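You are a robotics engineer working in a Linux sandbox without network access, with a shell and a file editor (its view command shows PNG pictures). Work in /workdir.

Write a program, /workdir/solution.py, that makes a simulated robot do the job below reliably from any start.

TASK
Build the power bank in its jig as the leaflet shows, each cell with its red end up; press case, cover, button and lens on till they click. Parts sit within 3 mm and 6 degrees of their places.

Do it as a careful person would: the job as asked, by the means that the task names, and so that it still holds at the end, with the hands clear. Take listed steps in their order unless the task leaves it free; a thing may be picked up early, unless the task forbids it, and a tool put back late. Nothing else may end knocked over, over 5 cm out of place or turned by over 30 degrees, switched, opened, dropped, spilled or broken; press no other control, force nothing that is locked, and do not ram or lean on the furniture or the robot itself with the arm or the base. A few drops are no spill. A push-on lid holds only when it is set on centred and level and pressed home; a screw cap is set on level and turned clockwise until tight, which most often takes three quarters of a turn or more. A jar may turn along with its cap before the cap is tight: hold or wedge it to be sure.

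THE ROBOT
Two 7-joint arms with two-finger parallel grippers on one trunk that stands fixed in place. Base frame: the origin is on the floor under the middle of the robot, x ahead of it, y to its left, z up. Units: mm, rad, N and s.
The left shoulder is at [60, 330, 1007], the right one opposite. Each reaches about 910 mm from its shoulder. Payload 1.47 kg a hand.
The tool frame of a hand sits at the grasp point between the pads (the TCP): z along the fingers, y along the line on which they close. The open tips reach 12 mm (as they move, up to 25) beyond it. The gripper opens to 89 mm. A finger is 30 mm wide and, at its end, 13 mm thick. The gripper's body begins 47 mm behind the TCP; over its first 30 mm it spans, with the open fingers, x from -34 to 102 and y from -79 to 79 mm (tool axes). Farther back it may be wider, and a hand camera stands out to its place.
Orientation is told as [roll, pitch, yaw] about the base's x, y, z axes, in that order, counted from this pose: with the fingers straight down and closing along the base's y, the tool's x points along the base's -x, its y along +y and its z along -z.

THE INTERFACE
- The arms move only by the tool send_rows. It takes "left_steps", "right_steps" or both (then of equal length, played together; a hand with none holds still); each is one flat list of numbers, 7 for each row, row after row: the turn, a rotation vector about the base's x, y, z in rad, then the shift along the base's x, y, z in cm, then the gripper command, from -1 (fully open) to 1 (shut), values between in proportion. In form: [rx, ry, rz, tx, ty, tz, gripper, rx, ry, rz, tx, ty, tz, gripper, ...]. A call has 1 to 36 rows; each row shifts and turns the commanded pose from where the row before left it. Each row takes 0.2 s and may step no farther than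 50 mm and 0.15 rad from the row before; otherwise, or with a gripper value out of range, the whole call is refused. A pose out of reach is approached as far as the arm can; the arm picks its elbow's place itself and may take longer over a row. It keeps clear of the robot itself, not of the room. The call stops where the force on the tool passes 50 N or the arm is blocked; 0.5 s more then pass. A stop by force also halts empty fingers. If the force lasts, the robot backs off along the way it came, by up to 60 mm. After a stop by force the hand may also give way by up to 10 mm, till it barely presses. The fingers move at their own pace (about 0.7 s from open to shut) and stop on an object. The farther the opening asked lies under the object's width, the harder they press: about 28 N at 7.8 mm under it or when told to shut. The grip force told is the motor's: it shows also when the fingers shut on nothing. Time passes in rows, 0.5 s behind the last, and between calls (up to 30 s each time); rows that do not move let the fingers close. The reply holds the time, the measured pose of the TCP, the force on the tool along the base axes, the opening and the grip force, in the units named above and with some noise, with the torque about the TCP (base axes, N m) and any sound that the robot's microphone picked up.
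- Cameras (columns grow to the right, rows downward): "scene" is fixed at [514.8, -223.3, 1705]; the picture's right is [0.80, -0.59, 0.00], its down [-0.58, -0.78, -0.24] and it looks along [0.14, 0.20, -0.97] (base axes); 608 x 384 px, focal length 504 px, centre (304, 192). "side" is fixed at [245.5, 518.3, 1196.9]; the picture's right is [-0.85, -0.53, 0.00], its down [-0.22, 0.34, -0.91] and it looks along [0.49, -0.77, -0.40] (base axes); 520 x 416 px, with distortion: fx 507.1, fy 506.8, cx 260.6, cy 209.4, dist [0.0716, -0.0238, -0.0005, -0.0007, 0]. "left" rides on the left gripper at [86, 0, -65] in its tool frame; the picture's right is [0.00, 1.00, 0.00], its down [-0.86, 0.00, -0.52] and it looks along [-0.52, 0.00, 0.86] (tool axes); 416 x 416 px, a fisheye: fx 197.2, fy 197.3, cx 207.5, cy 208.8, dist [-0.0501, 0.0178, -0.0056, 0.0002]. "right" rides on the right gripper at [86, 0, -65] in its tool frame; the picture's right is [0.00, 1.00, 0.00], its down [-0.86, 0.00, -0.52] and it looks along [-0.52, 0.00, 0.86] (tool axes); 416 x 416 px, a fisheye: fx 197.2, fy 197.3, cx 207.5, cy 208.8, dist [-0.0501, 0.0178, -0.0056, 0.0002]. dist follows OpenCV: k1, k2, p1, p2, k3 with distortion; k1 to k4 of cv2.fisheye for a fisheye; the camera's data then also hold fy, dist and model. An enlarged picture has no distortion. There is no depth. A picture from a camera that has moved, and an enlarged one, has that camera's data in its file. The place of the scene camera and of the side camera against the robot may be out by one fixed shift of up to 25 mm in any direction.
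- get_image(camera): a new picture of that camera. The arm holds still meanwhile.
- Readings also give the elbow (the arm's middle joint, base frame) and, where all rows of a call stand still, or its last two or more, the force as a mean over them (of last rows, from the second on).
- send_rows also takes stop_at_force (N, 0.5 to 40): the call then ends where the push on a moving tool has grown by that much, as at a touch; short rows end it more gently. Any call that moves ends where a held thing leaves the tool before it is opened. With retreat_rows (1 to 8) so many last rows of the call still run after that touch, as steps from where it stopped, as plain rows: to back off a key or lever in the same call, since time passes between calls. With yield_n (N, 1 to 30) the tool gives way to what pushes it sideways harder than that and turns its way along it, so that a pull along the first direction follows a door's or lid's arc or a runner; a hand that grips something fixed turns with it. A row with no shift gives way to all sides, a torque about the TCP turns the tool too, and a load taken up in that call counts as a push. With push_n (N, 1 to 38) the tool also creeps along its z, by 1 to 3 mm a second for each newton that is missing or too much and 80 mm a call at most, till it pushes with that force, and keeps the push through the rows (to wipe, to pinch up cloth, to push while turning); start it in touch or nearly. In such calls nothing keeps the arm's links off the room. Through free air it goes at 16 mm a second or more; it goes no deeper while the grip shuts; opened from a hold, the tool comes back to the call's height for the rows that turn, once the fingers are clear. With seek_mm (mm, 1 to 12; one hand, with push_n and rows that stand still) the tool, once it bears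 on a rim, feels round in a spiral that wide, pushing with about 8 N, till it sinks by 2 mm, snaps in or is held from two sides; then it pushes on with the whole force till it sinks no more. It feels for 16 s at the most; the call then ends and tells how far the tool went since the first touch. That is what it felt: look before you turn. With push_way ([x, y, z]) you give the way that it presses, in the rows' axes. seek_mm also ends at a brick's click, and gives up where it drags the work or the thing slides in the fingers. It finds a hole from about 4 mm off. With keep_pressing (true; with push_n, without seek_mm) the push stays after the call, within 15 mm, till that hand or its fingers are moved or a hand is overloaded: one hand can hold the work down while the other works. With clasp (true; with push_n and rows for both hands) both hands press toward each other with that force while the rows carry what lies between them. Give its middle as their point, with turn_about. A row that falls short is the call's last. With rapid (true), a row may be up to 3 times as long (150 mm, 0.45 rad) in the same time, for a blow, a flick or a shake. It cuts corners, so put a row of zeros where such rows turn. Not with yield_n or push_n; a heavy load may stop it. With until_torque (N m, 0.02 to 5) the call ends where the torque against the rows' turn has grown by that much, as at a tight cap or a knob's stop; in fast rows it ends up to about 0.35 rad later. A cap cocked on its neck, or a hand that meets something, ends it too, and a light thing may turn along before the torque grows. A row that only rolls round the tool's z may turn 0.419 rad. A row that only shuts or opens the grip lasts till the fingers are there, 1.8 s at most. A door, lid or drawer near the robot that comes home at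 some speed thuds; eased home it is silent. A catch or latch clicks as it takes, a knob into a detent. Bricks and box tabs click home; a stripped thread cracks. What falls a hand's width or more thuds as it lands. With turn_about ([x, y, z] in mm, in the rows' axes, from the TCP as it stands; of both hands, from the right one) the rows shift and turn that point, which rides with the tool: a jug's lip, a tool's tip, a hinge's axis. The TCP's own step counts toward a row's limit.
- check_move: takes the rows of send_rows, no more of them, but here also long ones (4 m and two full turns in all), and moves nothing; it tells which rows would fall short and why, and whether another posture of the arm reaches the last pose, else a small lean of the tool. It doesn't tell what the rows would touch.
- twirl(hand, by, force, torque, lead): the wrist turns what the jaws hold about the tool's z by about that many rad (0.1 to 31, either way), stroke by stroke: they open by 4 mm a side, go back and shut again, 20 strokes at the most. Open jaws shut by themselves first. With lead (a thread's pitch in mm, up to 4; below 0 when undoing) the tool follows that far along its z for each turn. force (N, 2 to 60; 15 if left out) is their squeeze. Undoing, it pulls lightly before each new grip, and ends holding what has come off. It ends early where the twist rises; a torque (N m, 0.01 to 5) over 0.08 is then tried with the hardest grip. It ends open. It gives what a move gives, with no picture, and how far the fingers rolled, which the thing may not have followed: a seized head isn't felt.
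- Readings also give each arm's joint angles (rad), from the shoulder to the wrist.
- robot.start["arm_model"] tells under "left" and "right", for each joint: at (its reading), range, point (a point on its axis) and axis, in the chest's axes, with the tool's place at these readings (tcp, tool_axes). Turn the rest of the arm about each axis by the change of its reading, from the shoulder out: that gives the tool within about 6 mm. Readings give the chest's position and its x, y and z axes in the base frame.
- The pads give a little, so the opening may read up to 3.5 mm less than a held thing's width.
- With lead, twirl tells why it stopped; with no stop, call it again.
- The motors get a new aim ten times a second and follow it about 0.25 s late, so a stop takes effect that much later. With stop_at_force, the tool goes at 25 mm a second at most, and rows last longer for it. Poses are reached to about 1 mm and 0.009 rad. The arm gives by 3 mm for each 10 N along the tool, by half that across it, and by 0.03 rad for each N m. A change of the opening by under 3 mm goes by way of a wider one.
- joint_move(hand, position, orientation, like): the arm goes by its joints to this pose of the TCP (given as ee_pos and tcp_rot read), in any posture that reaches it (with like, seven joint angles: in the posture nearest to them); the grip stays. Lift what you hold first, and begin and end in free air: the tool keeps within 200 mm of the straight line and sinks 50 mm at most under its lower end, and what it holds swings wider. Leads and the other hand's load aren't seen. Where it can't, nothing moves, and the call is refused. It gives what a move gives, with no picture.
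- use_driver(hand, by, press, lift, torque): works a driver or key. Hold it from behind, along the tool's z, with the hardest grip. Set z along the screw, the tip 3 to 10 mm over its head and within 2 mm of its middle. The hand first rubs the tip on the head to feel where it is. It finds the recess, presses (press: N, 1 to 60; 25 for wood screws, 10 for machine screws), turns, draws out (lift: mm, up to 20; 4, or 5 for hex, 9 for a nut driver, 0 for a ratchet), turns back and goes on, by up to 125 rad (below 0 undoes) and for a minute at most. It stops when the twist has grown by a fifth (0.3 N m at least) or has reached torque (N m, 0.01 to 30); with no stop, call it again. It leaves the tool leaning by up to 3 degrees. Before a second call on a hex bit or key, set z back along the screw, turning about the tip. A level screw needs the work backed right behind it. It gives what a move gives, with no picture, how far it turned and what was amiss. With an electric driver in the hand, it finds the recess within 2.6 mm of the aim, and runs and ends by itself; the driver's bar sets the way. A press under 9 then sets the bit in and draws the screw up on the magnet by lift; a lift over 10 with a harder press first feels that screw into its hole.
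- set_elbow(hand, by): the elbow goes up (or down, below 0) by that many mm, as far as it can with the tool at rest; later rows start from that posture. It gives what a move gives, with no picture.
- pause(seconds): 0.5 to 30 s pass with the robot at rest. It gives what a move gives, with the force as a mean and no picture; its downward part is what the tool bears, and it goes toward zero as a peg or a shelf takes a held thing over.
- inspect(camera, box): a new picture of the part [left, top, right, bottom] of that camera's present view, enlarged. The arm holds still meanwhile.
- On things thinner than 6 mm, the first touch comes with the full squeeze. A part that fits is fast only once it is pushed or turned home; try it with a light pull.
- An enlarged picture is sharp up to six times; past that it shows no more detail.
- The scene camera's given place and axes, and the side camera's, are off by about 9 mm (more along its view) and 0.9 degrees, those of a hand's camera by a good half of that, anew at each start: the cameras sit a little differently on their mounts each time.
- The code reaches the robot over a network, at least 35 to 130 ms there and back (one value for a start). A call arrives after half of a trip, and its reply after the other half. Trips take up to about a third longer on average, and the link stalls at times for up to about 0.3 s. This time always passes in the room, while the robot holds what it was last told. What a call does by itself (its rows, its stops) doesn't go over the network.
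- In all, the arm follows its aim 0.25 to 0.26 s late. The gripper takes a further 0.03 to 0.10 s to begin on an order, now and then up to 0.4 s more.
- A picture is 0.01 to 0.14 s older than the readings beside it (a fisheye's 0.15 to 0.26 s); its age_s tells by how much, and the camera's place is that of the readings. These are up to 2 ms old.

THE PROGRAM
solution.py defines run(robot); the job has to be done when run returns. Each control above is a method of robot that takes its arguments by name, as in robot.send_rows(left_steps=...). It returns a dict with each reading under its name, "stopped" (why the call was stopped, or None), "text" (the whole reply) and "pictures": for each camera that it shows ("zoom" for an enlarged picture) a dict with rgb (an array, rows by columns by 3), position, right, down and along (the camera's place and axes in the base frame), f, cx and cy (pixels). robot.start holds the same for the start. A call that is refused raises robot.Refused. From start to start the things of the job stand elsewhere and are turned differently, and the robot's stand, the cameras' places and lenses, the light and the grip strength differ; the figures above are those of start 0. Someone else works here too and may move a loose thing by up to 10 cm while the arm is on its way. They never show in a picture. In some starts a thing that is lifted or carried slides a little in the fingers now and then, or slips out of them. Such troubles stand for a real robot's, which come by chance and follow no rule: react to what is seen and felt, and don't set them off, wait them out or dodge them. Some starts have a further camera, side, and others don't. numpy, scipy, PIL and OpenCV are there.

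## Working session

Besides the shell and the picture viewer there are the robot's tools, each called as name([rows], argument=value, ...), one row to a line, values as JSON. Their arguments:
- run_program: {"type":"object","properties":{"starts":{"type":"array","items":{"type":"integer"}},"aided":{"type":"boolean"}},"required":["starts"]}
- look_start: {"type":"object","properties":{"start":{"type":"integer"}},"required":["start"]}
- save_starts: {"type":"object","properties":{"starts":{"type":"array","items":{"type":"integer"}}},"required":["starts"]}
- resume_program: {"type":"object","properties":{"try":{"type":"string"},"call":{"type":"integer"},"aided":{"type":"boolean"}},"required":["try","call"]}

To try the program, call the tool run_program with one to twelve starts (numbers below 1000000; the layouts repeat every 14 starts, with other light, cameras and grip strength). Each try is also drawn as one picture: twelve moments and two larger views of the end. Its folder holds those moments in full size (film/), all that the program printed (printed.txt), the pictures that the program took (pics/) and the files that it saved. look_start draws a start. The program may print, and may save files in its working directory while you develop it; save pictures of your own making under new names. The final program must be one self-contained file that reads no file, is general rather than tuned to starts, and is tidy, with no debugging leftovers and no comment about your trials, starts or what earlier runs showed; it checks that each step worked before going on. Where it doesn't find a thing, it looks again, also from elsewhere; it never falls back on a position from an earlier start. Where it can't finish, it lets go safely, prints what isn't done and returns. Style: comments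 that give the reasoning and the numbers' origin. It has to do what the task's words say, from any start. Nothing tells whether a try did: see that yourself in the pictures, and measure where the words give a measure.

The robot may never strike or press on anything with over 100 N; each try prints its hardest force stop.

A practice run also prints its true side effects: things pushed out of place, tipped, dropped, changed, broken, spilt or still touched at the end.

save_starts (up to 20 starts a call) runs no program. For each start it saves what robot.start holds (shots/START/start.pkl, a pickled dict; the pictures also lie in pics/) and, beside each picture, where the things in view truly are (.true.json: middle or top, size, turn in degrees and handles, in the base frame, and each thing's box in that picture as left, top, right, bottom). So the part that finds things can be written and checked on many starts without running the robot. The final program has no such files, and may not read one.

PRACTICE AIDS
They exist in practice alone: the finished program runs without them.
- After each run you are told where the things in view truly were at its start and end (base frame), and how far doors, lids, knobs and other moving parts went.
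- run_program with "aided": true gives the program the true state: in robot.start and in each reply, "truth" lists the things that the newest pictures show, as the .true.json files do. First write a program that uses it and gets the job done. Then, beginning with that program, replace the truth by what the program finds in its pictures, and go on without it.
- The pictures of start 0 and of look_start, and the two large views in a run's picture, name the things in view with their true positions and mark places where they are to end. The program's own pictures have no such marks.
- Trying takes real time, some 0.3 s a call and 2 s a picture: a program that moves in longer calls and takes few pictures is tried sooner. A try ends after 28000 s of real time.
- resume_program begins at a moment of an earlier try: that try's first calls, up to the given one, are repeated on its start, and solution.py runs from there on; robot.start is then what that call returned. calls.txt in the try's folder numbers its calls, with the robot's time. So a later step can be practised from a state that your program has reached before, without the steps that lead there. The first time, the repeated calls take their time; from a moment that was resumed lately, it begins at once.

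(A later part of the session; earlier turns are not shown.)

```bash
cd /workdir && cat src/25_gripper.py src/30_arm.py
```

```text
# ------------------------------------------------------------------------------------- gripper

WIDE_OPEN = 88.9


def tip_reach(opening):
    """How far the tips reach beyond the TCP: the fingers swing on 55 mm links (12 mm open, 25 at most)."""
    return np.sqrt(55.0 ** 2 - (opening / 2 - 9) ** 2) - 29.7


def finger_boxes(opening):
    """The fingers as (low, high) corners in the tool's frame: thin tip, thick shank, link."""
    tip, inner = tip_reach(opening), opening / 2
    boxes = []
    for half_width, thick, top, bottom in ((16, 6.3, tip - 8, tip), (16, 13, tip - 45, tip - 8), (12, 31, -50, tip - 42)):
        boxes.append((np.array([-half_width, inner, top]), np.array([half_width, inner + thick, bottom])))
        boxes.append((np.array([-half_width, -inner - thick, top]), np.array([half_width, -inner, bottom])))
    return boxes


def hand_boxes(opening):
    """The fingers, and behind them the knuckles, the body with the wrist, its cable box and the camera."""
    return finger_boxes(opening) + [(np.array(low, float), np.array(high, float)) for low, high in (
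        ((-9, -79, -85), (9, 79, -42)), ((-36, -50, -130), (36, 50, -47)), ((-48, -48, -250), (48, 48, -130)),
        ((-58, -18, -125), (-30, 18, -80)), ((30, -18, -105), (108, 18, -60)))]


@functools.lru_cache
def hand_points(opening):
    """Points 5 mm apart on the edges of the hand's boxes, for finding what it would touch."""
    points = []
    for low, high in hand_boxes(opening):
        for a, b in itertools.combinations(corners(low, high), 2):
            if np.count_nonzero(a - b) == 1:
                points.append(np.linspace(a, b, int(norm(a - b) / 5) + 2))
    return np.vstack(points)


def tool_pose(position, heading, lean=(0, 0, 0)):
    """Fingers down, the camera toward `heading`, then leaned by a level rotation vector (rad)."""
    return shift(*position) @ nudge(np.r_[0, 0, 0, lean]) @ turn('z', heading) @ turn('x', 180)


def lean_toward(azimuth, degrees):
    """The lean that swings the fingers' tips out toward that azimuth."""
    return np.radians(degrees) * np.array([np.sin(np.radians(azimuth)), -np.cos(np.radians(azimuth)), 0])


def lowest(T, opening):
    """The height of the tips' lowest point; their corners are rounded by 3 mm."""
    tips = np.vstack([corners(*box) for box in finger_boxes(opening)[:2]])
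    return carry(T, tips)[:, 2].min() + 3 * (abs(T[2, 0]) + abs(T[2, 2]) - 1)


class Grip:
    """A way to hold a part: the tool's pose in the part's frame, and the openings that go with it.

    The pads close on `width` at the place `at`, with the camera toward `heading`. The tool is pitched
    about the line on which they close, and the tips' lowest point goes `depth` under that place.
    The opening asked is `squeeze` under the width, at about 3 N a mm. `feel`: go down till a touch.
    `early`: how far over its seat the part must be let go at the latest.
    `face`: the frame in which all this is told, where the hand comes at a side of the part and not at its top.
    """

    def __init__(self, heading, pitch, width, depth, squeeze, at=(0, 0, 0), room=5.0, cost=0.0, feel=False,
                 near=16.0, early=-3.0, face=np.eye(4)):
        self.heading, self.width, self.depth, self.at = heading, width, depth, np.array(at, float)
        self.pitch = pitch  # DEV
        self.feel, self.early, self.face = feel, early, face
        self.open, self.shut = min(WIDE_OPEN, width + 2 * room), max(0.0, width - squeeze)
        self.cost = cost + abs(pitch)
        # A pitched pad dips in with one corner only; the middle of what dips in belongs on `at`.
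        # A round part is touched along one line, which is kept `near` that corner, where the hold is deep.
        angle, side = np.radians(max(abs(pitch), 0.1)), 1 if pitch >= 0 else -1
        corner = depth + 3 * (np.sin(angle) + np.cos(angle) - 1)
        middle = (min(corner / np.tan(angle), 32 * np.cos(angle)) - corner * np.tan(angle)) / 2
        middle = min(middle, near) if pitch else 16.0
        self.pose = (face @ shift(*at) @ level(0, 0, -corner, heading) @ shift(x=-side * middle) @ turn('y', -pitch)
                     @ turn('x', 180) @ shift(16 * side, 0, -tip_reach(width)))
        self.sideways = abs(face[2, 2]) < 0.1

    def way_out(self, T):
        """The way on which the fingers leave a part at that pose: upward, or else straight off its side."""
        return T[:3, :3] @ self.face[:3, 2] if self.sideways else np.array([0, 0, 1.0])


def either_way(pitches):
    return sorted({sign * pitch for pitch in pitches for sign in (1, -1)})


def grips(headings, *sizes, pitches=range(0, 61, 5), **details):
    return [Grip(heading, pitch, *sizes, **details) for heading in headings for pitch in either_way(pitches)]


ACROSS, ALONG, ANY_WAY = (0, 180), (90, -90), range(0, 360, 30)
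# The pads end 1.5 mm short of the tips, so upright fingers climb onto a thin part. Pitched, a pad's corner gets under its edge.
CORNERS = range(20, 61, 5)


def across(width, depth, squeeze, cost=0, z=0, **details):
    """Holds across a part: in its middle or, where that is hemmed in, toward an end."""
    return [grip for x in (0, -26, 26)
            for grip in grips(ACROSS, width, depth, squeeze, at=(x, 0, z), cost=cost + abs(x), **details)]


def plate_grips(width, length=None):
    """A thin plate gets a light squeeze, as a hard one makes it spring out; and as deep a hold as it allows."""
    found = []
    for depth, cost in ((4.0, 0), (2.8, 10), (1.6, 25)):
        found += across(width, depth, 3.2, cost + 10, room=3.5, pitches=CORNERS)
        found += grips(ALONG, length, depth, 3.2, cost=cost, pitches=CORNERS) if length else []
    return found


def level_grips(shape, T):
    """Holds with level fingers on a plate that lies rolled. Fingers rolled with it would land beside its low edge."""
    roll, width = np.arcsin(T[2, 1]), shape.size[1]
    face = turn('x', -np.degrees(roll)) @ shift(z=-width / 2 * abs(np.sin(roll)))
    return across(width * np.cos(roll) + 0.4, 1.6, 3.2, 30, room=3.5, pitches=CORNERS, face=face)


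def knob_grips(width, depth):
    """Holds on the head of the button or the lens; the tips go down to its underside."""
    return grips(ANY_WAY, width, depth, 6.5, room=3.5, near=3, pitches=(0, *range(15, 61, 5)))


def wall_grips(**details):
    """Holds on an end wall of the case. The board stops the inner finger 13 mm short of the seat."""
    return [grip for x in (-46.4, 46.4) for grip in grips(ALONG, 3.2, 13, 8, at=(x, 0, 0), cost=40, early=13, **details)]


def edge_grips(slab):
    """Holds on the two faces of a slab, over any of its edges; with much room, as its pose is known only roughly."""
    found = []
    for yaw in (0, 90, 180, 270):
        reach, out = abs(turn('z', yaw)[:2, :2] @ slab.size[:2]) / 2
        for x in (0, 8 - reach, reach - 8) if reach > 16 else (0,):
            found += grips(ACROSS, 2 * slab.rise, min(12, out), 6, at=(x, 0, 0), room=8, cost=abs(x) / 2,
                           face=turn('z', yaw) @ shift(y=out) @ turn('x', -90), pitches=range(0, 61, 15))
    return found


# Upright, the hand reaches 724 mm. Beyond that it must pitch outward, and so close along the far parts,
# which lie crosswise. Where a part is too long for that, it is held by something on it.
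GRIPS = {
    BLUE: plate_grips(45),
    GREY: across(46, 10, 6),
    CELL: grips(ANY_WAY, 18.3, 9, 7, room=6, near=8, pitches=(0, 6, 12, 20, 30)),
    BLACK: across(46, 7, 6) + grips(ALONG, 46.5, 7.5, 5, at=(0, 0, 9), cost=50),  # by its pins
    RED: plate_grips(43, 86),
    YELLOW: plate_grips(43, 86),
    BOARD: grips(ALONG, 35, 5.2, 5, at=(-22.5, -10, 7.5), room=4, cost=-20) + plate_grips(43),  # by its ports
    CASE: across(53, 18, 8) + wall_grips(),
    FLAT_CASE: [grip for side in (1, -1) for grip in wall_grips(face=shift(0, 37 * side, -26.4) @ turn('x', -90 * side))],
    COVER: across(53, 2.3, 4, room=3.5, pitches=CORNERS) + grips(  # by the outer slot and the other end
        ALONG, 73.6, 2.3, 3.2, at=(11.2, -10.3, 0), room=3.5, feel=True, pitches=(30, 35, 40, 45)),
    BUTTON: knob_grips(12.8, 4.6),
    LENS: knob_grips(18, 5.4),
    ROD: [grip for x in range(-22, 30, 10) for depth, cost in ((7, 0), (4, 20)) for grip in grips(
        ACROSS, 18.3, depth, 9, at=(x, 0, 0), room=3.5, cost=cost + abs(x) / 2, pitches=range(0, 81, 10))],
    **{BACKS[plate]: plate_grips(plate.size[1]) for plate in (BLUE, RED, BOARD)},
    BACKS[BLACK]: across(46, 7, 6),
    BACKS[COVER]: across(46, 3.6, 4, z=4, room=3.5, pitches=CORNERS),  # by its lip
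    BACKS[BUTTON]: knob_grips(12.8, 4.6),
    BACKS[LENS]: knob_grips(18, 4.6),
    **{slab: edge_grips(slab) for slab in ON_EDGE.values()}}

# The attitudes in which a fallen part is let go to come upright. The hand can't turn a plate by 180 degrees
# close to the mat; from 115 it topples the rest of the way. Held by an edge, it falls flat from 50.
RIGHTING = {ROD: [turn('y', -90)], FLAT_CASE: [turn('x', 90), turn('x', -90)],
            **{back: [turn('y', 115), turn('y', -115)] for back in BACKS.values()},
            **{slab: [turn('y', 50) @ turn('z', yaw) for yaw in (0, 90, 180, 270)] for slab in ON_EDGE.values()}}

# The case is pushed home by its long walls, the others with shut fingers on top, clear of their neighbours.
PRESSES = {CASE: grips(ACROSS, 53, 18, 9, pitches=(0,)), **{
    shape: grips(ALONG, 0, 0, 0, at=(x, 0, 0), room=0, pitches=(0,)) for shape, x in ((COVER, -5), (BUTTON, 0), (LENS, 0))}}

# ----------------------------------------------------------------------------------------- arm

class Arm:
    """One arm with its gripper and camera."""

    LONGEST = 641.0   # shoulder to wrist; the arm model gives 649 with the elbow straight
    TWIST = 138.0     # the last joint turns 175 degrees either way, and the elbow's swing takes up to 35

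    def __init__(self, robot, side, sounds):
        self.robot, self.side, self.sounds = robot, side, sounds
        self.sign = 1 if side == 'left' else -1
        self.shoulder = np.array(robot.start['chest position']) + (60, 330 * self.sign, 0)
        self.gains = np.ones(3, np.float32)
        self.read(robot.start)
        self.aim, self.doubt, self.grip = self.tool, 0.5, WIDE_OPEN  # doubt: the variance of the aim
        picture = robot.start['pictures'][side]
        self.mount = inverse(self.tool) @ View(picture).camera
        self.lens = np.array([[picture['f'], 0, picture['cx']], [0, picture['fy'], picture['cy']], [0, 0, 1]])
        self.distortion, self.frame = np.array(picture['dist'], float), np.array(picture['rgb'].shape[1::-1])

    def read(self, reply):
        self.reply = reply
        self.sounds += re.findall('snap|click|pop', str(reply.get('heard')))
        axes = Rotation.from_euler('xyz', reply[self.side + '_tcp_rot']).as_matrix() @ np.diag([-1.0, 1, -1])
        self.tool = pose(reply[self.side + '_ee_pos'], axes)
        self.squeeze = reply[self.side + '_finger_force']
        self.opening, self.force = reply[self.side + '_opening'], np.array(reply[self.side + '_force'])

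    def azimuth(self, position):
        out = position[:2] - self.shoulder[:2]
        return np.degrees(np.arctan2(out[1], out[0]))

    def bearing(self, T, twist=0.0):
        """Heading and lean of a tool pose. The last joint is in its middle when the camera points away
        from the shoulder, so headings are counted on from there and never cross the joint's stop."""
        lean = unit(np.cross((0, 0, -1), T[:3, 2])) * np.arccos(np.clip(-T[2, 2], -1, 1))
        camera_side = Rotation.from_rotvec(-lean).apply(T[:3, 0])
        middle = self.azimuth(T[:3, 3]) + twist
        return middle + wrap(np.degrees(np.arctan2(camera_side[1], camera_side[0])) - middle), lean

    def heading(self):
        return self.bearing(self.aim, self.sign * np.degrees(self.reply[self.side + '_joint angles'][6]))[0]

    def stretch(self, T):
        """The wrist's centre lies 247 mm behind the TCP and 76 mm to the shoulder's side (arm model)."""
        back = self.shoulder - T[:3, 3] + 247 * T[:3, 2]
        return norm(back - 76 * unit(back - (back @ T[:3, 2]) * T[:3, 2]))

    def reaches(self, T):
        return self.stretch(T) <= self.LONGEST and abs(self.bearing(T)[0] - self.azimuth(T[:3, 3])) <= self.TWIST

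    def within_reach(self, T):
        """The same pose, drawn toward the shoulder as far as need be."""
        for _ in range(3):
            T = shift(*(unit(self.shoulder[:2] - T[:2, 3]) * max(0.0, self.stretch(T) - self.LONGEST - 1))) @ T
        return T

    def path(self, targets, pace):
        """Poses on straight lines through the targets, `pace` mm and 0.14 rad apart at most."""
        poses, heading, lean = [self.aim], self.heading(), self.bearing(self.aim)[1]
        for target in targets:
            start = poses[-1][:3, 3]
            new_heading, new_lean = self.bearing(target)
            swing = np.radians(abs(new_heading - heading)) + norm(new_lean - lean)
            count = int(np.ceil(max(norm(target[:3, 3] - start) / pace, swing / 0.14, 1e-6)))
            for t in np.arange(1, count + 1) / count:
                poses.append(self.within_reach(tool_pose(
                    start + t * (target[:3, 3] - start), heading + t * (new_heading - heading), lean + t * (new_lean - lean))))
            heading, lean = new_heading, new_lean
        return poses

    def send(self, poses, **options):
        command = float(np.clip(1 - 2 * self.grip / WIDE_OPEN, -1, 1))
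        rows = []
        for a, b in zip(poses, poses[1:]):
            rows += [*Rotation.from_matrix(b[:3, :3] @ a[:3, :3].T).as_rotvec(), *(b - a)[:3, 3] / 10, command]
        self.read(self.robot.send_rows(**{self.side + '_steps': [float(v) for v in rows]}, **options))

    def move(self, *targets, pace=40.0, force=None):
        """Goes through the poses at `pace` mm a row. With `force` it stops at a touch and returns False.

        Rows are steps from the commanded pose, which no reading shows. The tool comes to rest some 1 mm
        from it after a fast move and 0.45 mm after a slow one, so `aim` is a weighted mean of readings."""
        poses = self.path(targets, pace)
        length = sum(gap(a, b) for a, b in zip(poses, poses[1:]))
        poses.append(poses[-1])
        for first in range(0, len(poses) - 1, 36):
            leg = poses[first:first + 37]
            self.send(leg, **({'stop_at_force': force} if force else {}))
            self.aim, stopped = leg[-1], self.reply['stopped'] or ''
            if 'as was asked' in stopped:  # the command stays on its line, as far along as the tool got
                self.rest_on(min(leg, key=lambda T: gap(T, self.tool)), unit((leg[-1] - leg[0])[:3, 3]))
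                return False
            if stopped:
                self.aim, self.doubt = self.tool, 0.3
                raise Miss(f'the {self.side} arm {stopped}')
        miss = six_of(inverse(self.aim) @ self.tool)
        if norm(miss[:3]) > 12 + 0.5 * norm(self.force) or norm(miss[3:]) > 0.05:  # more than lag and give explain
            self.aim, self.doubt = self.tool, 9.0
            raise Miss(f'the {self.side} arm fell short by {norm(miss[:3]):.0f} mm')
        if length > 2.5 and norm(self.force) < 2.5:
            gain = self.doubt / (self.doubt + (0.2 if pace <= 5 and length > 8 else 1.2))
            self.aim, self.doubt = self.aim @ nudge(miss * gain), (1 - gain) * self.doubt + 0.012
        return True

    def rest_on(self, T, way):
        self.aim = shift(*way * (way @ (self.tool - T)[:3, 3])) @ T
        self.doubt = max(self.doubt, 0.3)

    def settle(self, target):
        """Comes to the pose slowly. A third of the error that is left then tends to last, and is worked off.
        False at a touch."""
        if not self.move(target, pace=3, force=6):
            return False
        for _ in range(3):
            error = (self.tool - target)[:2, 3]
            if norm(error) < 0.6:
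                break
            self.aim = shift(*error / 3) @ self.aim
            self.move(target)
        return True

    def wound_up(self):
        """As the arm works its elbow drifts round, and the first joint with it, toward its stop."""
        return abs(self.reply[self.side + '_joint angles'][2]) > 0.8

    def unwind(self, T):
        """Goes to the pose by the joints, in the posture with the elbow on top."""
        azimuth = self.azimuth(T[:3, 3])
        like = [-self.sign * np.radians(azimuth), 0.4, 0, 1.7, 0, 1.2, self.sign * np.radians(self.bearing(T)[0] - azimuth)]
        angles = Rotation.from_matrix(T[:3, :3] @ np.diag([-1.0, 1, -1])).as_euler('xyz')
        self.read(self.robot.joint_move(hand=self.side, position=T[:3, 3].tolist(), orientation=angles.tolist(),
                                        like=[float(angle) for angle in like]))
        self.aim, self.doubt = self.tool, 0.5

    def set_opening(self, opening):
        self.grip = opening
        self.send([self.aim] * 2)

    def pause(self, seconds=0.5):
        self.read(self.robot.pause(seconds=seconds))

    def picture(self, points):
        """An enlarged picture that takes in the points."""
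        self.pause()  # the picture is up to 0.26 s older than the readings, so the arm must have settled
        local = carry(inverse(self.tool @ self.mount), points)
        flat = np.clip(local[:, :2] / np.maximum(local[:, 2:], 10), -1.5, 1.5)
        # The picture takes in the undistorted corners of the box, so the box is the one inside them.
        bent = cv2.fisheye.distortPoints(corners(flat.min(0), flat.max(0))[None], self.lens, self.distortion)[0]
        low = np.minimum((bent[:2, 0].max(), bent[::2, 1].max()), self.frame - 50)
        high = np.maximum((bent[2:, 0].min(), bent[1::2, 1].min()), low + 30)
        picture = self.robot.inspect(camera=self.side, box=[float(v) for v in (*low, *high)])['pictures']['zoom']
        view = View(picture, self.tool, self.opening)
        view.camera, view.gains = self.tool @ self.mount, self.gains
        return view

    def calibrate(self, views, tops):
        """Finds the camera's colour cast from the mat, and how it really sits on the hand: only with the
        true mounting do all the pictures agree on where the cells' red ends are. Gives those places."""
        tone = np.median([np.median(t[likeness(t, tones(MAT), 0.08, 0.7) > 0.4], axis=0)
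                          for t in (tones(view.rgb[::4, ::4]) for view in views)], axis=0) - tones(MAT)
        self.gains = np.exp(-np.array([tone[0], 0, tone[1]]) + (tone[0] + tone[1]) / 3).astype(np.float32)
        correction = np.zeros(6)
        for reach in (16, 4):
            seen = []
            for view in views:
                view.gains = self.gains
                for number, top in enumerate(tops):
                    for score, T in search([view], CELL, shift(*top), reach):
                        T, quality = fit([view], CELL, T, (3, 3, 0.2, 0.1, 0.1, 0.1))
                        if score > 0.4 and quality > 0.8:
                            seen.append((view, number, view.project(T[:3, 3]), gap(view.camera, T) / view.f))

            def misses(unknowns):
                for view in views:
                    view.camera = view.tool @ self.mount @ nudge(unknowns[:6])
                places = unknowns[6:].reshape(-1, 3)
                # The weak pull toward the first guess only settles what the pictures leave open.
                return np.concatenate([(view.project(places[number]) - pixel) * scale for view, number, pixel, scale in seen]
                                      + [unknowns[:6] * (0.01, 0.01, 0.01, 3, 3, 3), 0.002 * (places - tops).ravel()])

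            unknowns = np.r_[correction, tops.ravel()]
            for robust in (2.0, 0.2):
                unknowns = least_squares(misses, unknowns, x_scale='jac', loss='cauchy', f_scale=robust).x
            miss = np.median(abs(misses(unknowns)[:2 * len(seen)])) if seen else np.inf
            correction, tops = unknowns[:6], unknowns[6:].reshape(-1, 3)
        print(f'{self.side} camera: {len(seen)} sightings agree to {miss:.2f} mm')
        if len(seen) < 20 or miss > 0.4:
            raise Failure(f'the {self.side} camera could not be calibrated')
        self.mount = self.mount @ nudge(correction)
        return tops
```

```bash
cd /workdir && cat src/40_bench.py
```

```text
# --------------------------------------------------------------------------------------- bench

class Thing:
    """A part of some `kind`, and where it was last seen. One that is `astray` has left its first place, and
    may lie at any height and slant; `shape` is then how it looks from above."""

    def __init__(self, shape, T):
        self.kind = self.shape = shape
        self.pose, self.first, self.astray, self.bad_grips, self.pushes = T, T[:3, 3], False, [], 0
        self.lost_at = None  # where the hand was when it missed the part

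    @property
    def place(self):
        return self.pose[:3, 3]

    @property
    def looks(self):
        return [self.kind, FALLEN[self.kind]] if self.kind in FALLEN else [self.kind]

    @property
    def plate(self):
        """Whether it is one of the thin plates, and lies on a face."""
        return self.kind in PLATES and self.shape in self.looks

    @property
    def rolled(self):
        """Whether it is a plate with one long edge more than 6 degrees under the other."""
        return self.plate and abs(self.pose[2, 1]) > 0.1

    @property
    def block(self):
        """What it hides from a camera, its own top aside."""
        half = self.shape.size[:2] / 2
        return self.pose, np.r_[-half, -100], np.r_[half, -3]

    def points(self, margin=0.0):
        half = self.shape.size[:2] / 2 + margin
        return carry(self.pose, corners((*-half, -min(self.shape.height, 12)), (*half, self.shape.rise)))

    def lie(self, T, mat):
        """Takes a measured pose. Its height is the least sure, and no part is in the mat."""
        self.pose = T
        self.pose = shift(z=max(0.0, mat - self.points()[:, 2].min())) @ T

    def distance(self, points):
        """How far the points are from it. The hand comes from above, so it reaches down to the mat."""
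        local = carry(inverse(self.pose), points)
        return np.maximum(self.shape.body.distance(local[:, :2]), local[:, 2] - self.shape.rise)


def leeway(shape, astray=False):
    """How a part may lie, for `fit`. On the mat only the plates may be askew, and a cell is 3.5 mm lower
    there than in its rack."""
    if shape.round:
        return 6, 6, 3 if astray or shape is CELL else 0.5, 0.1, 0.1, 0.1
    return (6, 6, 5, 15, 8, 10) if astray or shape in PLATES else (6, 6, 0.3, 0.2, 0.2, 10)


def around(centre, half, height=0.0):
    return np.asarray(centre) + corners((-half, -half, -height), (half, half, 0))


class Bench:
    """Finds the parts and keeps track of them."""

    def __init__(self, robot):
        self.robot, self.sounds = robot, []
        self.right, self.left = self.arms = [Arm(robot, side, self.sounds) for side in ('right', 'left')]
        self.mat = 740.0     # a usual bench height, only till the cameras have measured it
        self.middle = None   # of the mat
        self.things = []     # what lies on the mat, or is in the way there
        self.built = []      # the parts in their places
        self.vacant = []     # flat places on the mat from which parts were taken
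        self.active = None

    # -- getting about

    def use(self, arm):
        """Only one arm is over the bench at a time."""
        if self.active not in (None, arm):
            self.park(self.active)
        self.active = arm
        if arm.wound_up():
            # Such a move may sink by 50 mm, and is done well above everything.
            arm.move(shift(z=70) @ self.over(arm, arm.aim))
            azimuth = arm.azimuth(self.middle)
            place = np.r_[arm.shoulder[:2] + 520 * unit(self.middle[:2] - arm.shoulder[:2]), self.mat + 210]
            arm.unwind(tool_pose(place, azimuth + np.clip(arm.heading() - azimuth, -100, 100)))

    def park(self, arm):
        place = np.r_[arm.shoulder[:2] + (340, 90 * arm.sign), self.mat + 230]
        self.travel(arm, tool_pose(place, arm.azimuth(place) + np.clip(wrap(arm.heading()), -100, 100)))

    def over(self, arm, T, load=()):
        """The pose raised till the hand and its load pass over everything. A load goes no higher than that;
        the empty hand stays above the 104 mm of the finished power bank, whatever has been found so far."""
        hand = np.vstack([corners(*box) for box in hand_boxes(arm.grip)] + list(load))
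        tops = [thing.points()[:, 2].max() for thing in self.things + self.built]
        height = max(tops + [self.mat + (0 if load else 104)]) + 10
        return shift(z=max(0.0, height - carry(T, hand)[:, 2].min())) @ T

    def travel(self, arm, target, load=(), pace=40.0):
        arm.move(self.over(arm, arm.aim, load), self.over(arm, target, load), target, pace=pace)

    def viewpoint(self, arm, spot, distance, heading=None, lean=None, aside=0.0):
        """A pose in reach whose camera is about `distance` from the spot and looks down on it as squarely
        as can be, with the hand turned as little as can be from `heading`."""
        azimuth = arm.azimuth(spot)
        heading = arm.heading() if heading is None else heading
        options = []
        for twist in (wrap(heading - azimuth), *range(-120, 121, 20)):
            for tilt in range(0, 50, 5) if lean is None else (lean,):
                # The camera looks 31 degrees toward the fingers, which hide what lies beyond about 35.
                for angle in np.radians((0, 10, 20)):
                    sight = (86 - distance * np.sin(angle), aside, distance * np.cos(angle) - 65)
                    T = tool_pose(spot, azimuth + twist, lean_toward(azimuth, tilt)) @ shift(*-np.array(sight))
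                    T = self.over(arm, T)
                    if abs(arm.bearing(T)[0] - arm.azimuth(T[:3, 3])) <= arm.TWIST:
                        slant = np.degrees(np.arccos(unit((T @ arm.mount)[:3, 3] - spot)[2]))
                        cost = slant + 0.6 * tilt - 1.1 * np.degrees(angle) + 0.4 * abs(azimuth + twist - heading)
                        options.append((cost + 20 * max(0.0, arm.stretch(T) - arm.LONGEST + 3), T))
        return min(options, key=lambda option: option[0])[1]

    def blocks(self):
        tall = [thing for thing in self.things + self.built if thing.place[2] > self.mat + 30]
        return [thing.block for thing in tall if thing.shape not in RIGHTING]

    def picture(self, arm, points):
        view = arm.picture(points)
        view.blocks = view.fingers + self.blocks()
        return view

    def go_and_see(self, arm, points, distance, heading=None, lean=None, aside=0.0):
        self.use(arm)
        self.travel(arm, self.viewpoint(arm, np.mean(points, axis=0), distance, heading, lean, aside))
        return self.picture(arm, points)

    def all_round(self, arm, points, distance):
        """Pictures from three sides, which together tell heights."""
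        azimuth = arm.azimuth(np.mean(points, axis=0))
        way = 1 if arm.heading() < azimuth else -1
        return [self.go_and_see(arm, points, distance, azimuth + way * twist) for twist in (-110, 0, 110)]

    # -- the first look round

    def find_mat(self):
        """The pink mat's middle, from the scene camera; good to some 50 mm."""
        view = View(self.robot.start['pictures']['scene'])
        pink = likeness(tones(cv2.blur(view.rgb, (3, 3))), tones(MAT), 0.08, 0.7) > 0.4
        labels, count = ndimage.label(ndimage.binary_closing(ndimage.binary_opening(pink), iterations=4))
        if not count:
            return np.r_[self.right.shoulder[0] + 600, 0, self.mat]
        pixels = np.argwhere(labels == np.bincount(labels.ravel())[1:].argmax() + 1)[:, ::-1]
        return np.percentile(view.on_plane(pixels, self.mat), [2, 98], axis=0).mean(0)

    def find_cells(self, middle):
        best = []
        for step in ((0, 0), (0, -90), (0, 90), (-80, 0), (80, 0)):
            centre = middle + (*step, LIES[CELL])
            view = self.go_and_see(self.right, around(centre, 140), 290, self.right.azimuth(centre) + 90)
            found = [T[:3, 3] for score, T in search([view], CELL, shift(*centre), 170, count=8) if score > 0.5]
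            best = max(best, found, key=len)
            if len(best) == 8:
                break
        if len(best) < 4:
            raise Failure('the cells were not found')
        return np.array(best)

    def calibrate(self, arm, tops):
        """Calibrates a hand's camera on the cells, seen with the hand turned and leaned in several ways."""
        centre = tops.mean(0)
        azimuth, side = arm.azimuth(centre), -arm.sign
        points = np.vstack([around(top, 25) for top in tops])
        views = [self.go_and_see(arm, points, distance, azimuth + side * twist, lean, aside) for twist, distance, lean, aside in (
            (115, 170, None, 60), (90, 170, 35, -60), (30, 260, None, 0), (0, 160, 20, 70), (0, 160, 20, -70),
            (-50, 150, None, 0), (-90, 190, 35, 60), (-120, 170, None, -60))]
        return arm.calibrate(views, tops)

    def all(self, kind):
        return [thing for thing in self.things if thing.kind is kind]

    def on_mat(self, shape, place):
        """The plane of the shape's top when it lies at that place."""
        return shift(*place[:2], self.mat + LIES[shape])

    def scan(self, view, shapes, centre, reach):
        """Looks for each of the shapes in one picture and adds what it finds to the things. Parts are
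        alike in size, so the best matches get their places first. Gives the shapes not found."""
        found = []
        for shape in dict.fromkeys(shapes):
            for score, T in search([view], shape, self.on_mat(shape, centre), reach, count=12 if shape is CELL else 4):
                exact, quality = fit([view], shape, T, leeway(shape))
                if score > 0.42 and quality > 0.52 and score + 0.4 * quality > 0.72:
                    found.append((score + 0.4 * quality, Thing(shape, exact)))
        missing = list(shapes)
        for _, thing in best_first(found):
            taken = any(other.distance(np.array([[*thing.place[:2], self.mat]])) < 4 for other in self.things)
            if thing.kind in missing and not taken:
                self.things.append(thing)
                missing.remove(thing.kind)
        return missing

    def overviews(self):
        """Pictures of the whole mat, and then of its quarters from two sides, with the middle and reach of each."""
        quarters = [(self.middle + (x, y, 0), 130, 280, twist) for twist in (0, 100)
                    for x, y in ((-75, -120), (75, -120), (75, 120), (-75, 120))]
        for centre, reach, distance, twist in [(self.middle, 230, 390, 0)] + quarters:
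            centre = np.r_[centre[:2], self.mat]
            arm = self.nearer(centre) if reach < 200 else self.right
            yield self.go_and_see(arm, around(centre, reach), distance, arm.azimuth(centre) + twist), centre, reach

    def survey(self, shapes):
        for view, centre, reach in self.overviews():
            shapes = self.scan(view, shapes, centre, reach)
            if not shapes:
                return
        raise Failure('not found: ' + ', '.join(shape.name for shape in shapes))

    def nearer(self, place):
        return min(self.arms, key=lambda arm: norm(place - arm.shoulder))

    def first_look(self):
        self.middle = self.find_mat()
        self.park(self.left)
        tops = self.calibrate(self.right, self.find_cells(self.middle))
        tops = (tops + self.calibrate(self.left, tops)) / 2
        self.mat = np.median(tops[:, 2]) - LIES[CELL]
        self.things = [Thing(CELL, shift(*top)) for top in tops]
        self.survey([shape for shape in LIES if shape is not CELL] + [CELL] * (8 - len(tops)))
        tops = np.array([cell.place[:2] for cell in self.all(CELL)], np.float32)
        middle, (length, width), yaw = cv2.minAreaRect(tops)
        self.things += [Thing(COLLAR, shift(*top, self.mat + 18)) for top in tops]
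        self.things.append(Thing(RACK, level(*middle, self.mat + 4, yaw + 90 * (width > length))))
        self.things.append(Thing(BRACKETS, shift(z=12) @ self.all(JIG)[0].pose))

    # -- close looks

    def matches(self, views, thing, shape, plane, reach, yaws=None):
        """Like `search`, but without the matches that are other known parts."""
        loose = [other for other in self.things if other.kind in GRIPS and other.kind.round == shape.round]
        placed = [other for other in self.built if other.kind in (shape, BUTTON)]
        others = [other for other in loose + placed if other is not thing]
        return [(score, T) for score, T in search(views, shape, plane, reach, yaws, 4, thing.astray and not shape.round)
                if all(gap(T, other.pose) > 40 or norm((T - other.pose)[:2, 3]) > 9 for other in others)]

    def measure(self, thing, views, reach=0.0, least=0.5):
        """Takes the thing's pose from the pictures, if they show it within `reach` of where it was, and
        with at least that share of its edges."""
        shape = thing.shape
        guess = start = thing.pose
        if not thing.astray:
            guess = self.on_mat(shape, thing.place) @ turn('z', yaw_of(thing.pose))
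        if reach:
            found = self.matches(views, thing, shape, guess, reach, (0,) if shape.round else np.arange(-15, 16, 7.5))
            if not found or found[0][0] < 0.35:
                return False
            guess = start = found[0][1]
        exact, quality = fit(views, shape, guess, leeway(shape, thing.astray), start=start)
        if quality > least:
            thing.lie(exact, self.mat)
        return quality > least

    def locate(self, thing):
        """Measures a part from above; if it has gone, finds it again. Gives the pictures."""
        if not thing.astray:
            view = self.go_and_see(self.nearer(thing.place), thing.points(14), 170)
            # A spacer that has moved still shows 70 % of its edges one row of holes off.
            if self.measure(thing, [view], reach=12, least=0.5 if thing.shape.round else 0.76):
                return [view]
        spots = [thing.lost_at, thing.place, *(top.place for top in self.built[-1:])]
        thing.astray, thing.lost_at, tried = True, None, []
        self.things.remove(thing)
        try:
            for spot in itertools.chain(spots, self.glimpses(thing)):
                if spot is not None and all(norm((spot - other)[:2]) > 40 for other in tried):
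                    tried.append(spot)
                    if views := self.track_down(thing, spot):
                        return views
        finally:
            self.things.append(thing)
        raise Failure(f'the {thing.kind.name} was not found')

    def glimpses(self, thing):
        """Places on the mat where the pictures show something like the part."""
        for view, centre, reach in self.overviews():
            if thing.kind is CELL:
                labels, _ = ndimage.label(ndimage.binary_opening(teal_map(view, self.mat) > 0, iterations=2))
                areas = np.bincount(labels.ravel()) * (gap(view.camera, shift(*centre)) / view.f) ** 2
                for label in np.argsort(-areas)[1:3]:
                    spot = view.on_plane(np.argwhere(labels == label).mean(0)[::-1], self.mat + 25)[0]
                    if areas[label] > 80 and abs(spot - centre).max() < reach + 30:
                        yield spot
            else:
                found = [match for shape in thing.looks
                         for match in self.matches([view], thing, shape, shift(*centre + (0, 0, shape.height + 5)), reach)]
                yield from (T[:3, 3] for score, T in best_first(found)[:3] if score > 0.25)

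    def track_down(self, thing, spot):
        """Seeks the part at any height near the spot, then makes sure of it from close by. Gives those pictures."""
        spot, heights = np.r_[spot[:2], self.mat], np.arange(2, 116, 7)
        views = self.all_round(self.nearer(spot), around(spot + (0, 0, 70), 85, 70), 200)
        if not self.examine(thing, views, spot, 60, heights):
            return None
        views = self.all_round(self.nearer(thing.place), thing.points(28), 170)
        if thing.shape in thing.looks:  # otherwise its height is open yet: a flat part's rim may pass for one on edge
            heights = thing.place[2] - self.mat + np.array([-5, 0, 5])
        return views if self.examine(thing, views, np.r_[thing.place[:2], self.mat], 26, heights) else None

    def examine(self, thing, views, spot, reach, heights):
        """Takes from the pictures the pose of a part within `reach` of a spot on the mat, at about one of those heights."""
        if thing.kind is CELL:  # among others of its kind, an upright cell may show nothing but its top
            return self.seen_lying(thing, views, spot) or self.seen_level(thing, views, spot, reach, CELL_TOPS)
        return self.seen_level(thing, views, spot, reach, heights) or self.seen_on_edge(thing, views, spot)

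    def seen_lying(self, cell, views, spot):
        score, middle, way = find_rod(views, spot)
        print('  rod %.2f' % score, middle - (0, 0, self.mat), way)  # DEV
        if score < 0.35 or way[2] > 0.985:
            return False
        middle[2] = max(middle[2], self.mat + 32.5 * abs(way[2]) + 9.15 * norm(way[:2]))  # no part is in the mat
        side = unit(np.cross((0, 0, 1), way))
        cell.shape, cell.pose = ROD, pose(middle, np.c_[way, side, np.cross(way, side)])
        return True

    def seen_level(self, thing, views, spot, reach, heights):
        """Whether the part shows its top or its back, level or up to some 30 degrees askew."""
        found = [(score, T, shape) for shape in thing.looks for z in heights
                 for score, T in self.matches(views, thing, shape, shift(*spot + (0, 0, z)), reach)[:2]]
        tried, best = [], 0.95
        for score, T, shape in best_first(found):
            if score < (0.35 if shape.round else 0.2) or len(tried) == 4 or best > score + 1:
                break
            if all(other is not shape or norm((T - there)[:2, 3]) > 12 for other, there in tried):
                tried.append((shape, T))
                if not shape.round:
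                    score, T = climb(views, shape, score, T)
                # Only the part itself has its edges where all three pictures want them.
                T, quality = fit_leaning(views, shape, T, leeway(shape, True), 7)
                print('  examine', 'front' if shape is thing.kind else 'FALLEN', '%.2f %.2f' % (score, quality), show(T), 'views', [view.id for view in views])  # DEV
                score += quality - 0.1 * (shape is not thing.kind)  # a plain back fits a busy front nearly as well
                if quality > 0.55 and score > best:
                    thing.shape, best = shape, score
                    thing.lie(T, self.mat)
        if best > 0.95 and thing.kind in STEMS:
            thing.shape = thing.looks[int(stem_shows(views, thing.pose, *STEMS[thing.kind]))]
        return best > 0.95

    def seen_on_edge(self, thing, views, spot):
        def free(points):
            return np.all([other.distance(points) > 2 for other in self.things + self.built], axis=0)

        if thing.kind not in ON_EDGE:
            return False
        share, T = find_slab(views, thing.kind, spot, free)
        print('  slab %.2f' % share, show(T), 'tilt %.0f' % tilt_of(T), 'views', [view.id for view in views])  # DEV
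        steep = tilt_of(T) > (65 if thing.kind.round else 30)  # a round part's slant is the less sure
        if share < 0.12 or not steep or free(carry(T, ON_EDGE[thing.kind].box / 3)).mean() < 0.7:
            return False
        thing.shape, thing.pose = ON_EDGE[thing.kind], T
        return True

    def review(self):
        """Looks at all the loose parts again."""
        for thing in [thing for thing in self.things if thing.kind in GRIPS and not thing.astray]:
            self.locate(thing)

    def clearance(self, T, grip, things):
        """How near the hand at that pose comes to the things, or its body to the mat, open or shut."""
        hand = np.vstack([hand_points(round(grip.open)), hand_points(round(grip.width))])
        points = carry(T, hand)
        body = points[hand[:, 2] < -20, 2].min() - self.mat - 8
        points = points[points[:, 2] < self.mat + 115]
        return min([body if body > 1 else -np.inf] + [thing.distance(points).min() for thing in things if len(points)])
```

```bash
cd /workdir && cat src/50_handling.py
```

```text
# ------------------------------------------------------------------------------------ handling

class Seat:
    """Where a part belongs. It first meets its guides `entry` mm over that pose. The finger tips must
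    stay above the height `floor`, and clear of the things `beside` it."""

    on_work = True

    def __init__(self, shape, T, entry, floor=0.0, beside=()):
        self.shape, self.pose, self.entry, self.floor, self.beside = shape, T, entry, floor, list(beside)
        self.poses = [T @ turn('z', yaw) for yaw in range(0, 360, max(shape.period, 30))]

    def bears(self, thing):
        """Whether the part lies on the work, in or near its place."""
        return self.on_work and norm(thing.place[:2] - self.pose[:2, 3]) < 15 and thing.place[2] > self.pose[2, 3] - 3

    def release(self, place, grip):
        """How far over its seat the part must be let go, with the tool at `place` when it is seated."""
        return max(self.floor + 0.8 - lowest(place, grip.width), grip.early)

    def holds(self, thing):
        """Whether the part sits in its place, with some margin to the task's 6 degrees."""
        twist = 0.0 if self.shape.round else wrap(yaw_of(thing.pose) - yaw_of(self.pose), self.shape.period)
        return thing.shape is self.shape and gap(thing.pose, self.pose) < 3 and np.hypot(twist, tilt_of(thing.pose)) < 4


class Rest(Seat):
    """Poses on the mat, in any of which a part may be laid down for a new hold."""

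    on_work = False

    def __init__(self, poses, mat):
        self.poses, self.entry, self.floor = poses, 0.0, mat - 0.8


class Hold:
    """A part in a hand, or about to be, on its way from `start` to `goal`. `pose` is the part's in the tool's frame.
    `tight`: the hand may well meet something before it gets at the part."""

    def __init__(self, arm, thing, grip, start, goal, tight):
        self.arm, self.thing, self.grip, self.start, self.goal, self.tight = arm, thing, grip, start, goal, tight
        self.pose = inverse(grip.pose)

    def tool_for(self, T):
        return T @ inverse(self.pose)

    def load(self):
        return [carry(self.pose, self.thing.shape.box)]

    def firm(self):
        """Whether the opening is the part's width, less the pads' give. It can't tell a plate's thickness from nothing."""
        least = max(min(self.grip.shut + 1.2, self.grip.width - 2), self.grip.width - 3.5)
        return self.arm.squeeze > 2 and least < self.arm.opening < self.grip.width + 3


class Handler(Bench):
    """Picks parts up and sets them down."""

    holding = None

    def clicked(self):
        """A catch snaps as it takes, and pops if it comes off again."""
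        return self.sounds[-1] in ('snap', 'click')

    def plan(self, thing, seat, start=None):
        """The easiest hold that is in reach and clear of the other things at both ends. With `start`, as if
        the part lay there."""
        others = [other for other in self.things if other is not thing]
        if start is not None:
            thing = Thing(thing.shape, start)
        at_pick = at_seat = others + self.built
        floor = self.mat - 1
        if seat.on_work:
            at_seat = [other for other in others if other.kind not in (JIG, BRACKETS)] + seat.beside
            if seat.bears(thing):
                at_pick, floor = at_seat, seat.floor - 1
        # The things are taken as plain blocks, larger than they are. For a part that has fallen among
        # them, the fingers may try what seems a little too tight: they feel their way.
        tightest = -7 if thing.astray else 1
        starts = [thing.pose @ turn('x', roll) for roll in either_way((0, 20, 45, 70, 90) if thing.shape is ROD else (0,))]
        options, picks = GRIPS[thing.shape], []
        if thing.rolled:  # a level hold leaves a finger far under the plate, so it only serves to lay it down
            options = [grip for grip in options if grip.depth > 2 or grip.heading in ALONG]
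            options += [] if seat.on_work else level_grips(thing.shape, thing.pose)
        for grip, start in itertools.product(options, starts):
            pick = start @ grip.pose
            if pick[2, 2] < -0.45 and lowest(pick, grip.width) >= floor:
                alike = sum(gap(bad.pose, grip.pose) < 12 and bad.heading == grip.heading for bad in thing.bad_grips)
                picks += [(grip.cost + 0.3 * tilt_of(pick) + 40 * alike + 0.5 * max(0.0, arm.stretch(pick) - 625)
                           + 8 * (arm is not self.active), arm, grip, start, pick) for arm in self.arms]
        best = (np.inf, None)
        for cost, arm, grip, start, pick in sorted(picks, key=lambda option: option[0]):
            if cost > best[0]:
                break
            places = [(goal, goal @ grip.pose) for goal in seat.poses if (goal @ grip.pose)[2, 2] < -0.3]
            if not (places and arm.reaches(pick) and arm.reaches(shift(z=35) @ pick)):
                continue
            room = self.clearance(pick, grip, at_pick)
            tight = room < 1
            cost += 6 * max(0.0, 6 - room) + 60 * tight + 25 * self.hidden(thing, arm, shift(z=grip.depth + 12) @ pick)
            if room < tightest or cost > best[0]:
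                continue
            heading = arm.bearing(pick)[0]
            for goal, place in places:
                total = cost + 0.1 * abs(heading - arm.bearing(place)[0]) + (goal - seat.poses[0])[2, 3]
                if total < best[0] and arm.reaches(place) and arm.reaches(shift(z=seat.entry + 20) @ place):
                    room = self.clearance(shift(z=max(0.0, seat.release(place, grip))) @ place, grip, at_seat)
                    total += 6 * max(0.0, 6 - room)
                    if room > 1 and total < best[0]:
                        best = (total, Hold(arm, thing, grip, start, goal, tight))
        return best[1]

    def hidden(self, thing, arm, T):
        """Whether other things hide much of the part from the hand's camera, with the tool at that pose."""
        return in_sight((T @ arm.mount)[:3, 3], carry(thing.pose, thing.shape.points[::5]), self.blocks()).mean() < 0.6

    def descend(self, arm, target):
        """Goes to a pose near the mat; among the things, which may have been moved, it feels its way."""
        safe = shift(z=max(0.0, self.mat + 80 - lowest(target, arm.grip))) @ target
        self.travel(arm, safe)
        if gap(safe, target) > 0 and not arm.move(target, pace=5, force=6):
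            arm.move(self.over(arm, arm.aim), pace=10)
            self.review()
            raise Miss('something was in the way of the hand')

    def pick(self, hold, views, recheck):
        arm, thing, grip = hold.arm, hold.thing, hold.grip
        self.use(arm)
        arm.grip, thing.pose = grip.open, hold.start
        thing.bad_grips.append(grip)  # till it has proved good
        # With the tool `clear` short of its goal, the tips are level with the part.
        out, clear = grip.way_out(thing.pose), grip.depth
        if not grip.sideways:
            clear += thing.shape.rise - grip.at[2] + 25 * np.sin(np.radians(tilt_of(thing.pose))) * thing.astray
        self.descend(arm, shift(*out * (clear + 12)) @ thing.pose @ grip.pose)
        if thing.shape is thing.kind and not self.hidden(thing, arm, arm.tool):
            close_view = self.picture(arm, thing.points(8))
            if not self.measure(thing, [close_view]) or gap(hold.start, thing.pose) > 3:
                thing.pose = hold.start
                if recheck:
                    thing.bad_grips.pop()
                    raise Miss(f'the {thing.shape.name} is not where it was seen')
            elif views:
                self.measure(thing, views + [close_view])
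        target = thing.pose @ grip.pose
        # The tips come down in an arc as they close. Where they must graze the mat, or sit in a slot, they
        # feel for it first; then they rise by a little less than the arc, so that they end in touch.
        arc = (tip_reach(grip.width) - tip_reach(grip.open)) * -(out @ target[:3, 2])
        feel = grip.feel or lowest(target, grip.width) < self.mat + 1.2
        if not arm.settle(shift(*out * (clear + 2)) @ target):
            raise Miss('something was in the way of the hand')
        if not arm.move(shift(z=-arc - 2 if feel else 0) @ target, pace=0.8 if feel else 2, force=2.5 if feel else 3.5):
            if grip.depth - arc - out @ (arm.tool - target)[:3, 3] < (0.7 if grip.depth > 2 else -0.5):
                raise Miss(f'a finger landed before it got round the {thing.shape.name}')
            arm.move(shift(*out * max(0.0, arc - 0.5)) @ arm.aim)
        arm.set_opening(grip.shut)
        print('  closed', arm.opening, arm.squeeze, arm.force, 'off', (arm.tool - target)[:3, 3])  # DEV
        hold.pose = inverse(arm.tool) @ thing.pose
        if not hold.firm():
            raise Miss(f'the fingers did not get the {thing.shape.name}')
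        self.holding, thing.bad_grips = hold, []
        if thing.kind in (GREY, BLACK, CASE):
            self.vacant.append(thing.first[:2])
        arm.move(shift(z=25 if thing.shape is CELL else 12) @ arm.aim, pace=5)

    def look_in_hand(self, hold):
        """Measures how the part sits in the fingers; it may have slid or tipped on the way."""
        arm, shape = hold.arm, hold.thing.shape
        view = self.picture(arm, Thing(shape, arm.tool @ hold.pose).points(12))
        if not hold.firm():
            raise Miss(f'the {shape.name} slipped out of the fingers')
        # For a round part one picture can't tell a slide along the pads from one up or down them, which is
        # the way that its weight and the closing fingers move it. Its x is turned along the pads for that.
        # The pads centre a cell's top while its foot stays in the holder, which leaves it askew between them.
        along = turn('z', hold.grip.heading if shape.round else 0)
        guess = view.tool @ hold.pose @ along
        give = (0.25, 3, 3, 1 if shape is CELL else 0.1, 0.1, 0.1) if shape.round else (4, 4, 2, 8, 8, 6)
        exact, quality = fit_leaning([view], shape, guess, give, 3)
        if quality < 0.7:
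            pivot = view.tool @ shift(z=tip_reach(hold.grip.width) - hold.grip.depth / 2)
            for sink, tip in itertools.product((0, 3, 6, -3), (0,) if shape.round else (0, -7, 7, -14, 14)):
                moved = shift(z=-sink) @ pivot @ turn('y', tip) @ inverse(pivot) @ guess
                T, share = fit_leaning([view], shape, moved, give, 3)
                if share > quality + 0.1:
                    exact, quality = T, share
        d = six_of(inverse(guess) @ exact); print('  in hand q %.2f' % quality, d[:3], np.degrees(d[3:]), arm.opening, arm.squeeze)  # DEV
        if quality > 0.4:
            hold.pose = inverse(view.tool) @ exact @ inverse(along)

    def set_down(self, hold, seat):
        """Lowers the part into its guides as far as the fingers can go. If it meets an edge, it is lifted,
        looked at and tried again, a little to one side after the first times. Tells whether it went in."""
        arm, edge = hold.arm, seat.entry
        snaps = seat.shape in PRESSES
        self.travel(arm, shift(z=edge + 16) @ hold.tool_for(hold.goal), hold.load(), pace=30)
        for aside in [(0, 0)] * 2 + [(0.9, 0), (-0.9, 0), (0, 0.9), (0, -0.9), *itertools.product((1.2, -1.2), repeat=2)]:
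            self.look_in_hand(hold)
            place = hold.tool_for(shift(*aside) @ hold.goal)
            release = seat.release(place, hold.grip)
            free = arm.settle(shift(z=max(edge + 2, release)) @ place)
            # The first 4 mm decide, and go slowly so that a touch is a light one. The catches take some 5 N.
            for height, pace, force in ((edge - 4, 1, 7 if snaps else 3.5), (release, 2 if edge < 30 else 4, 7)):
                height = max(height, release)
                if free and (arm.aim - place)[2, 3] > height + 0.5 and not (snaps and self.clicked()):
                    free = arm.move(shift(z=height) @ place, pace=pace, force=force)
            height = (arm.tool - place)[2, 3]
            print('  set', aside, 'release %.1f' % release, 'at', (arm.tool - place)[:3, 3], arm.force, free)  # DEV
            inside = height < max(release + 1.5, min(2.6, seat.entry - 1))
            if inside or (free and norm(arm.force) < 2.5) or (snaps and self.clicked()):
                return True
            edge = max(height, min(seat.entry, 10))
            arm.move(shift(z=edge + 6) @ place, pace=5)
        return False

    def let_go(self):
        """Opens the fingers and takes them off the part."""
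        hold, self.holding = self.holding, None
        arm, thing = hold.arm, hold.thing
        thing.pose, thing.astray = arm.tool @ hold.pose, True
        arm.set_opening(hold.grip.open)
        arm.move(shift(*hold.grip.way_out(thing.pose) * (hold.grip.depth + 12)) @ arm.aim, pace=5)

    def lay_down(self, hold, T):
        """Lowers the part at that pose till it bears on something, and lets go."""
        self.travel(hold.arm, shift(z=18) @ hold.tool_for(T), hold.load(), pace=30)
        if not hold.firm():
            raise Miss(f'the {hold.thing.shape.name} slipped out of the fingers')
        hold.arm.move(shift(z=-10) @ hold.tool_for(T), pace=1.5, force=2.5)
        self.let_go()

    def rests(self, thing, attitudes=(np.eye(4),)):
        """Poses for the part on the mat, where the spacers and the case were taken from, or else at its own place."""
        others = [other for other in self.things + self.built if other is not thing]
        places = {tuple(place) for place in self.vacant or [thing.first[:2]]}
        poses = []
        for attitude in attitudes:
            box, drops = carry(attitude, thing.shape.box), (0,)
            if 0.1 < abs(attitude[2, 2]) < 0.9:  # it topples on by up to 70 % of its length, and the hand needs room under it
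                box = np.vstack([box, box - 0.7 * thing.shape.size[0] * np.sign(attitude[2, 2]) * attitude[:3, 2] * (1, 1, 0)])
                drops = range(0, 61, 15)
            low, high = box.min(0), box.max(0)
            footprint = np.pad(grid(*(high - low)[:2] / 2 + 3, 4).reshape(-1, 2), ((0, 0), (0, 1)))
            for place, yaw in itertools.product(places, range(0, 360, 30)):
                T = level(*place, self.mat, yaw)
                if all(other.distance(carry(T, footprint)).min() > 0 for other in others):
                    poses += [T @ shift(*-(low + high)[:2] / 2, drop - low[2]) @ attitude for drop in drops]
        return poses

    def press(self, thing, forces):
        """Presses the part down with each of the forces in turn, till it clicks."""
        arm, heard = self.right, len(self.sounds)
        self.use(arm)
        grip = min(PRESSES[thing.shape], key=lambda grip: abs(arm.bearing(thing.pose @ grip.pose)[0] - arm.azimuth(thing.place)))
        target, arm.grip = level(*thing.place, yaw_of(thing.pose)) @ grip.pose, grip.open
        self.travel(arm, shift(z=grip.depth + 18) @ target)
        arm.settle(shift(z=grip.depth + 5) @ target)
        if grip.width:
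            if not arm.move(target, pace=2, force=3.5):
                raise Miss(f'a finger landed on the {thing.shape.name}')
            arm.set_opening(grip.shut)
        for force in forces:
            if len(self.sounds) == heard:  # the arm gives by 3 mm for each 10 N
                arm.move(shift(z=-13) @ target, pace=1, force=force)
                print('  press', force, (arm.tool - target)[:3, 3], arm.force)  # DEV
        arm.set_opening(grip.open)
        arm.move(shift(z=grip.depth + 15) @ target, pace=5)

    def flatten(self, thing):
        """Pushes a plate that lies askew, with an edge on the mat, back up onto its 7 mm ribs, if a finger gets at it."""
        tilt, half = np.radians(tilt_of(thing.pose)), thing.shape.size[:2] / 2
        slope = thing.pose[2, :2]
        axis = int(abs(slope[1]) > abs(slope[0]))
        frame = level(*thing.place[:2], self.mat, yaw_of(thing.pose)) @ turn('z', 90 * axis + (0 if slope[axis] > 0 else 180))
        # The rib's edge is 7 / sin(tilt) from the plate's; the plate's middle is to end 10 mm past it.
        stroke = np.clip(7 / np.sin(tilt) - half[axis] + 10, 10, 30)
        others = [other for other in self.things + self.built if other is not thing]
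        options = []
        for grip, arm in itertools.product(grips(ACROSS + ALONG, 0, 1.6, 0, room=0), self.arms):
            tips = carry(grip.pose, hand_points(0))
            start = frame @ shift(-half[axis] * np.cos(tilt) - tips[tips[:, 2] < 3, 0].max() - 3, 0, 1.6) @ grip.pose
            end = shift(*frame[:3, 0] * (stroke + 3)) @ start
            if arm.reaches(start) and arm.reaches(end) and arm.reaches(shift(z=35) @ start):
                room = min(self.clearance(T, grip, others) for T in (start, end))
                if room > 1:  # the flat of a finger pushes straighter than its edge
                    options.append((grip.cost - 15 * abs(grip.pose[0, 1]) + 6 * max(0.0, 6 - room), arm, start, end))
        if not options:
            return False
        _, arm, start, end = min(options, key=lambda option: option[0])
        self.use(arm)
        arm.grip = 0.0
        self.descend(arm, shift(z=4) @ start)
        arm.move(shift(z=-3) @ start, pace=0.8, force=2.5)
        print('  flatten: touch', (arm.tool - start)[:3, 3], arm.force, 'stroke', stroke)  # DEV
        arm.move(shift(*(end - start)[:3, 3]) @ arm.aim, pace=2.5, force=8)
        print('  flatten: end', (arm.tool - end)[:3, 3], arm.force)  # DEV
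        thing.pose, thing.pushes = shift(*frame[:3, 0] * stroke) @ thing.pose, thing.pushes + 1
        arm.move(shift(*frame[:3, 0] * -3) @ arm.aim, shift(*frame[:2, 0] * -3, 20) @ arm.aim, pace=5)
        return True
```

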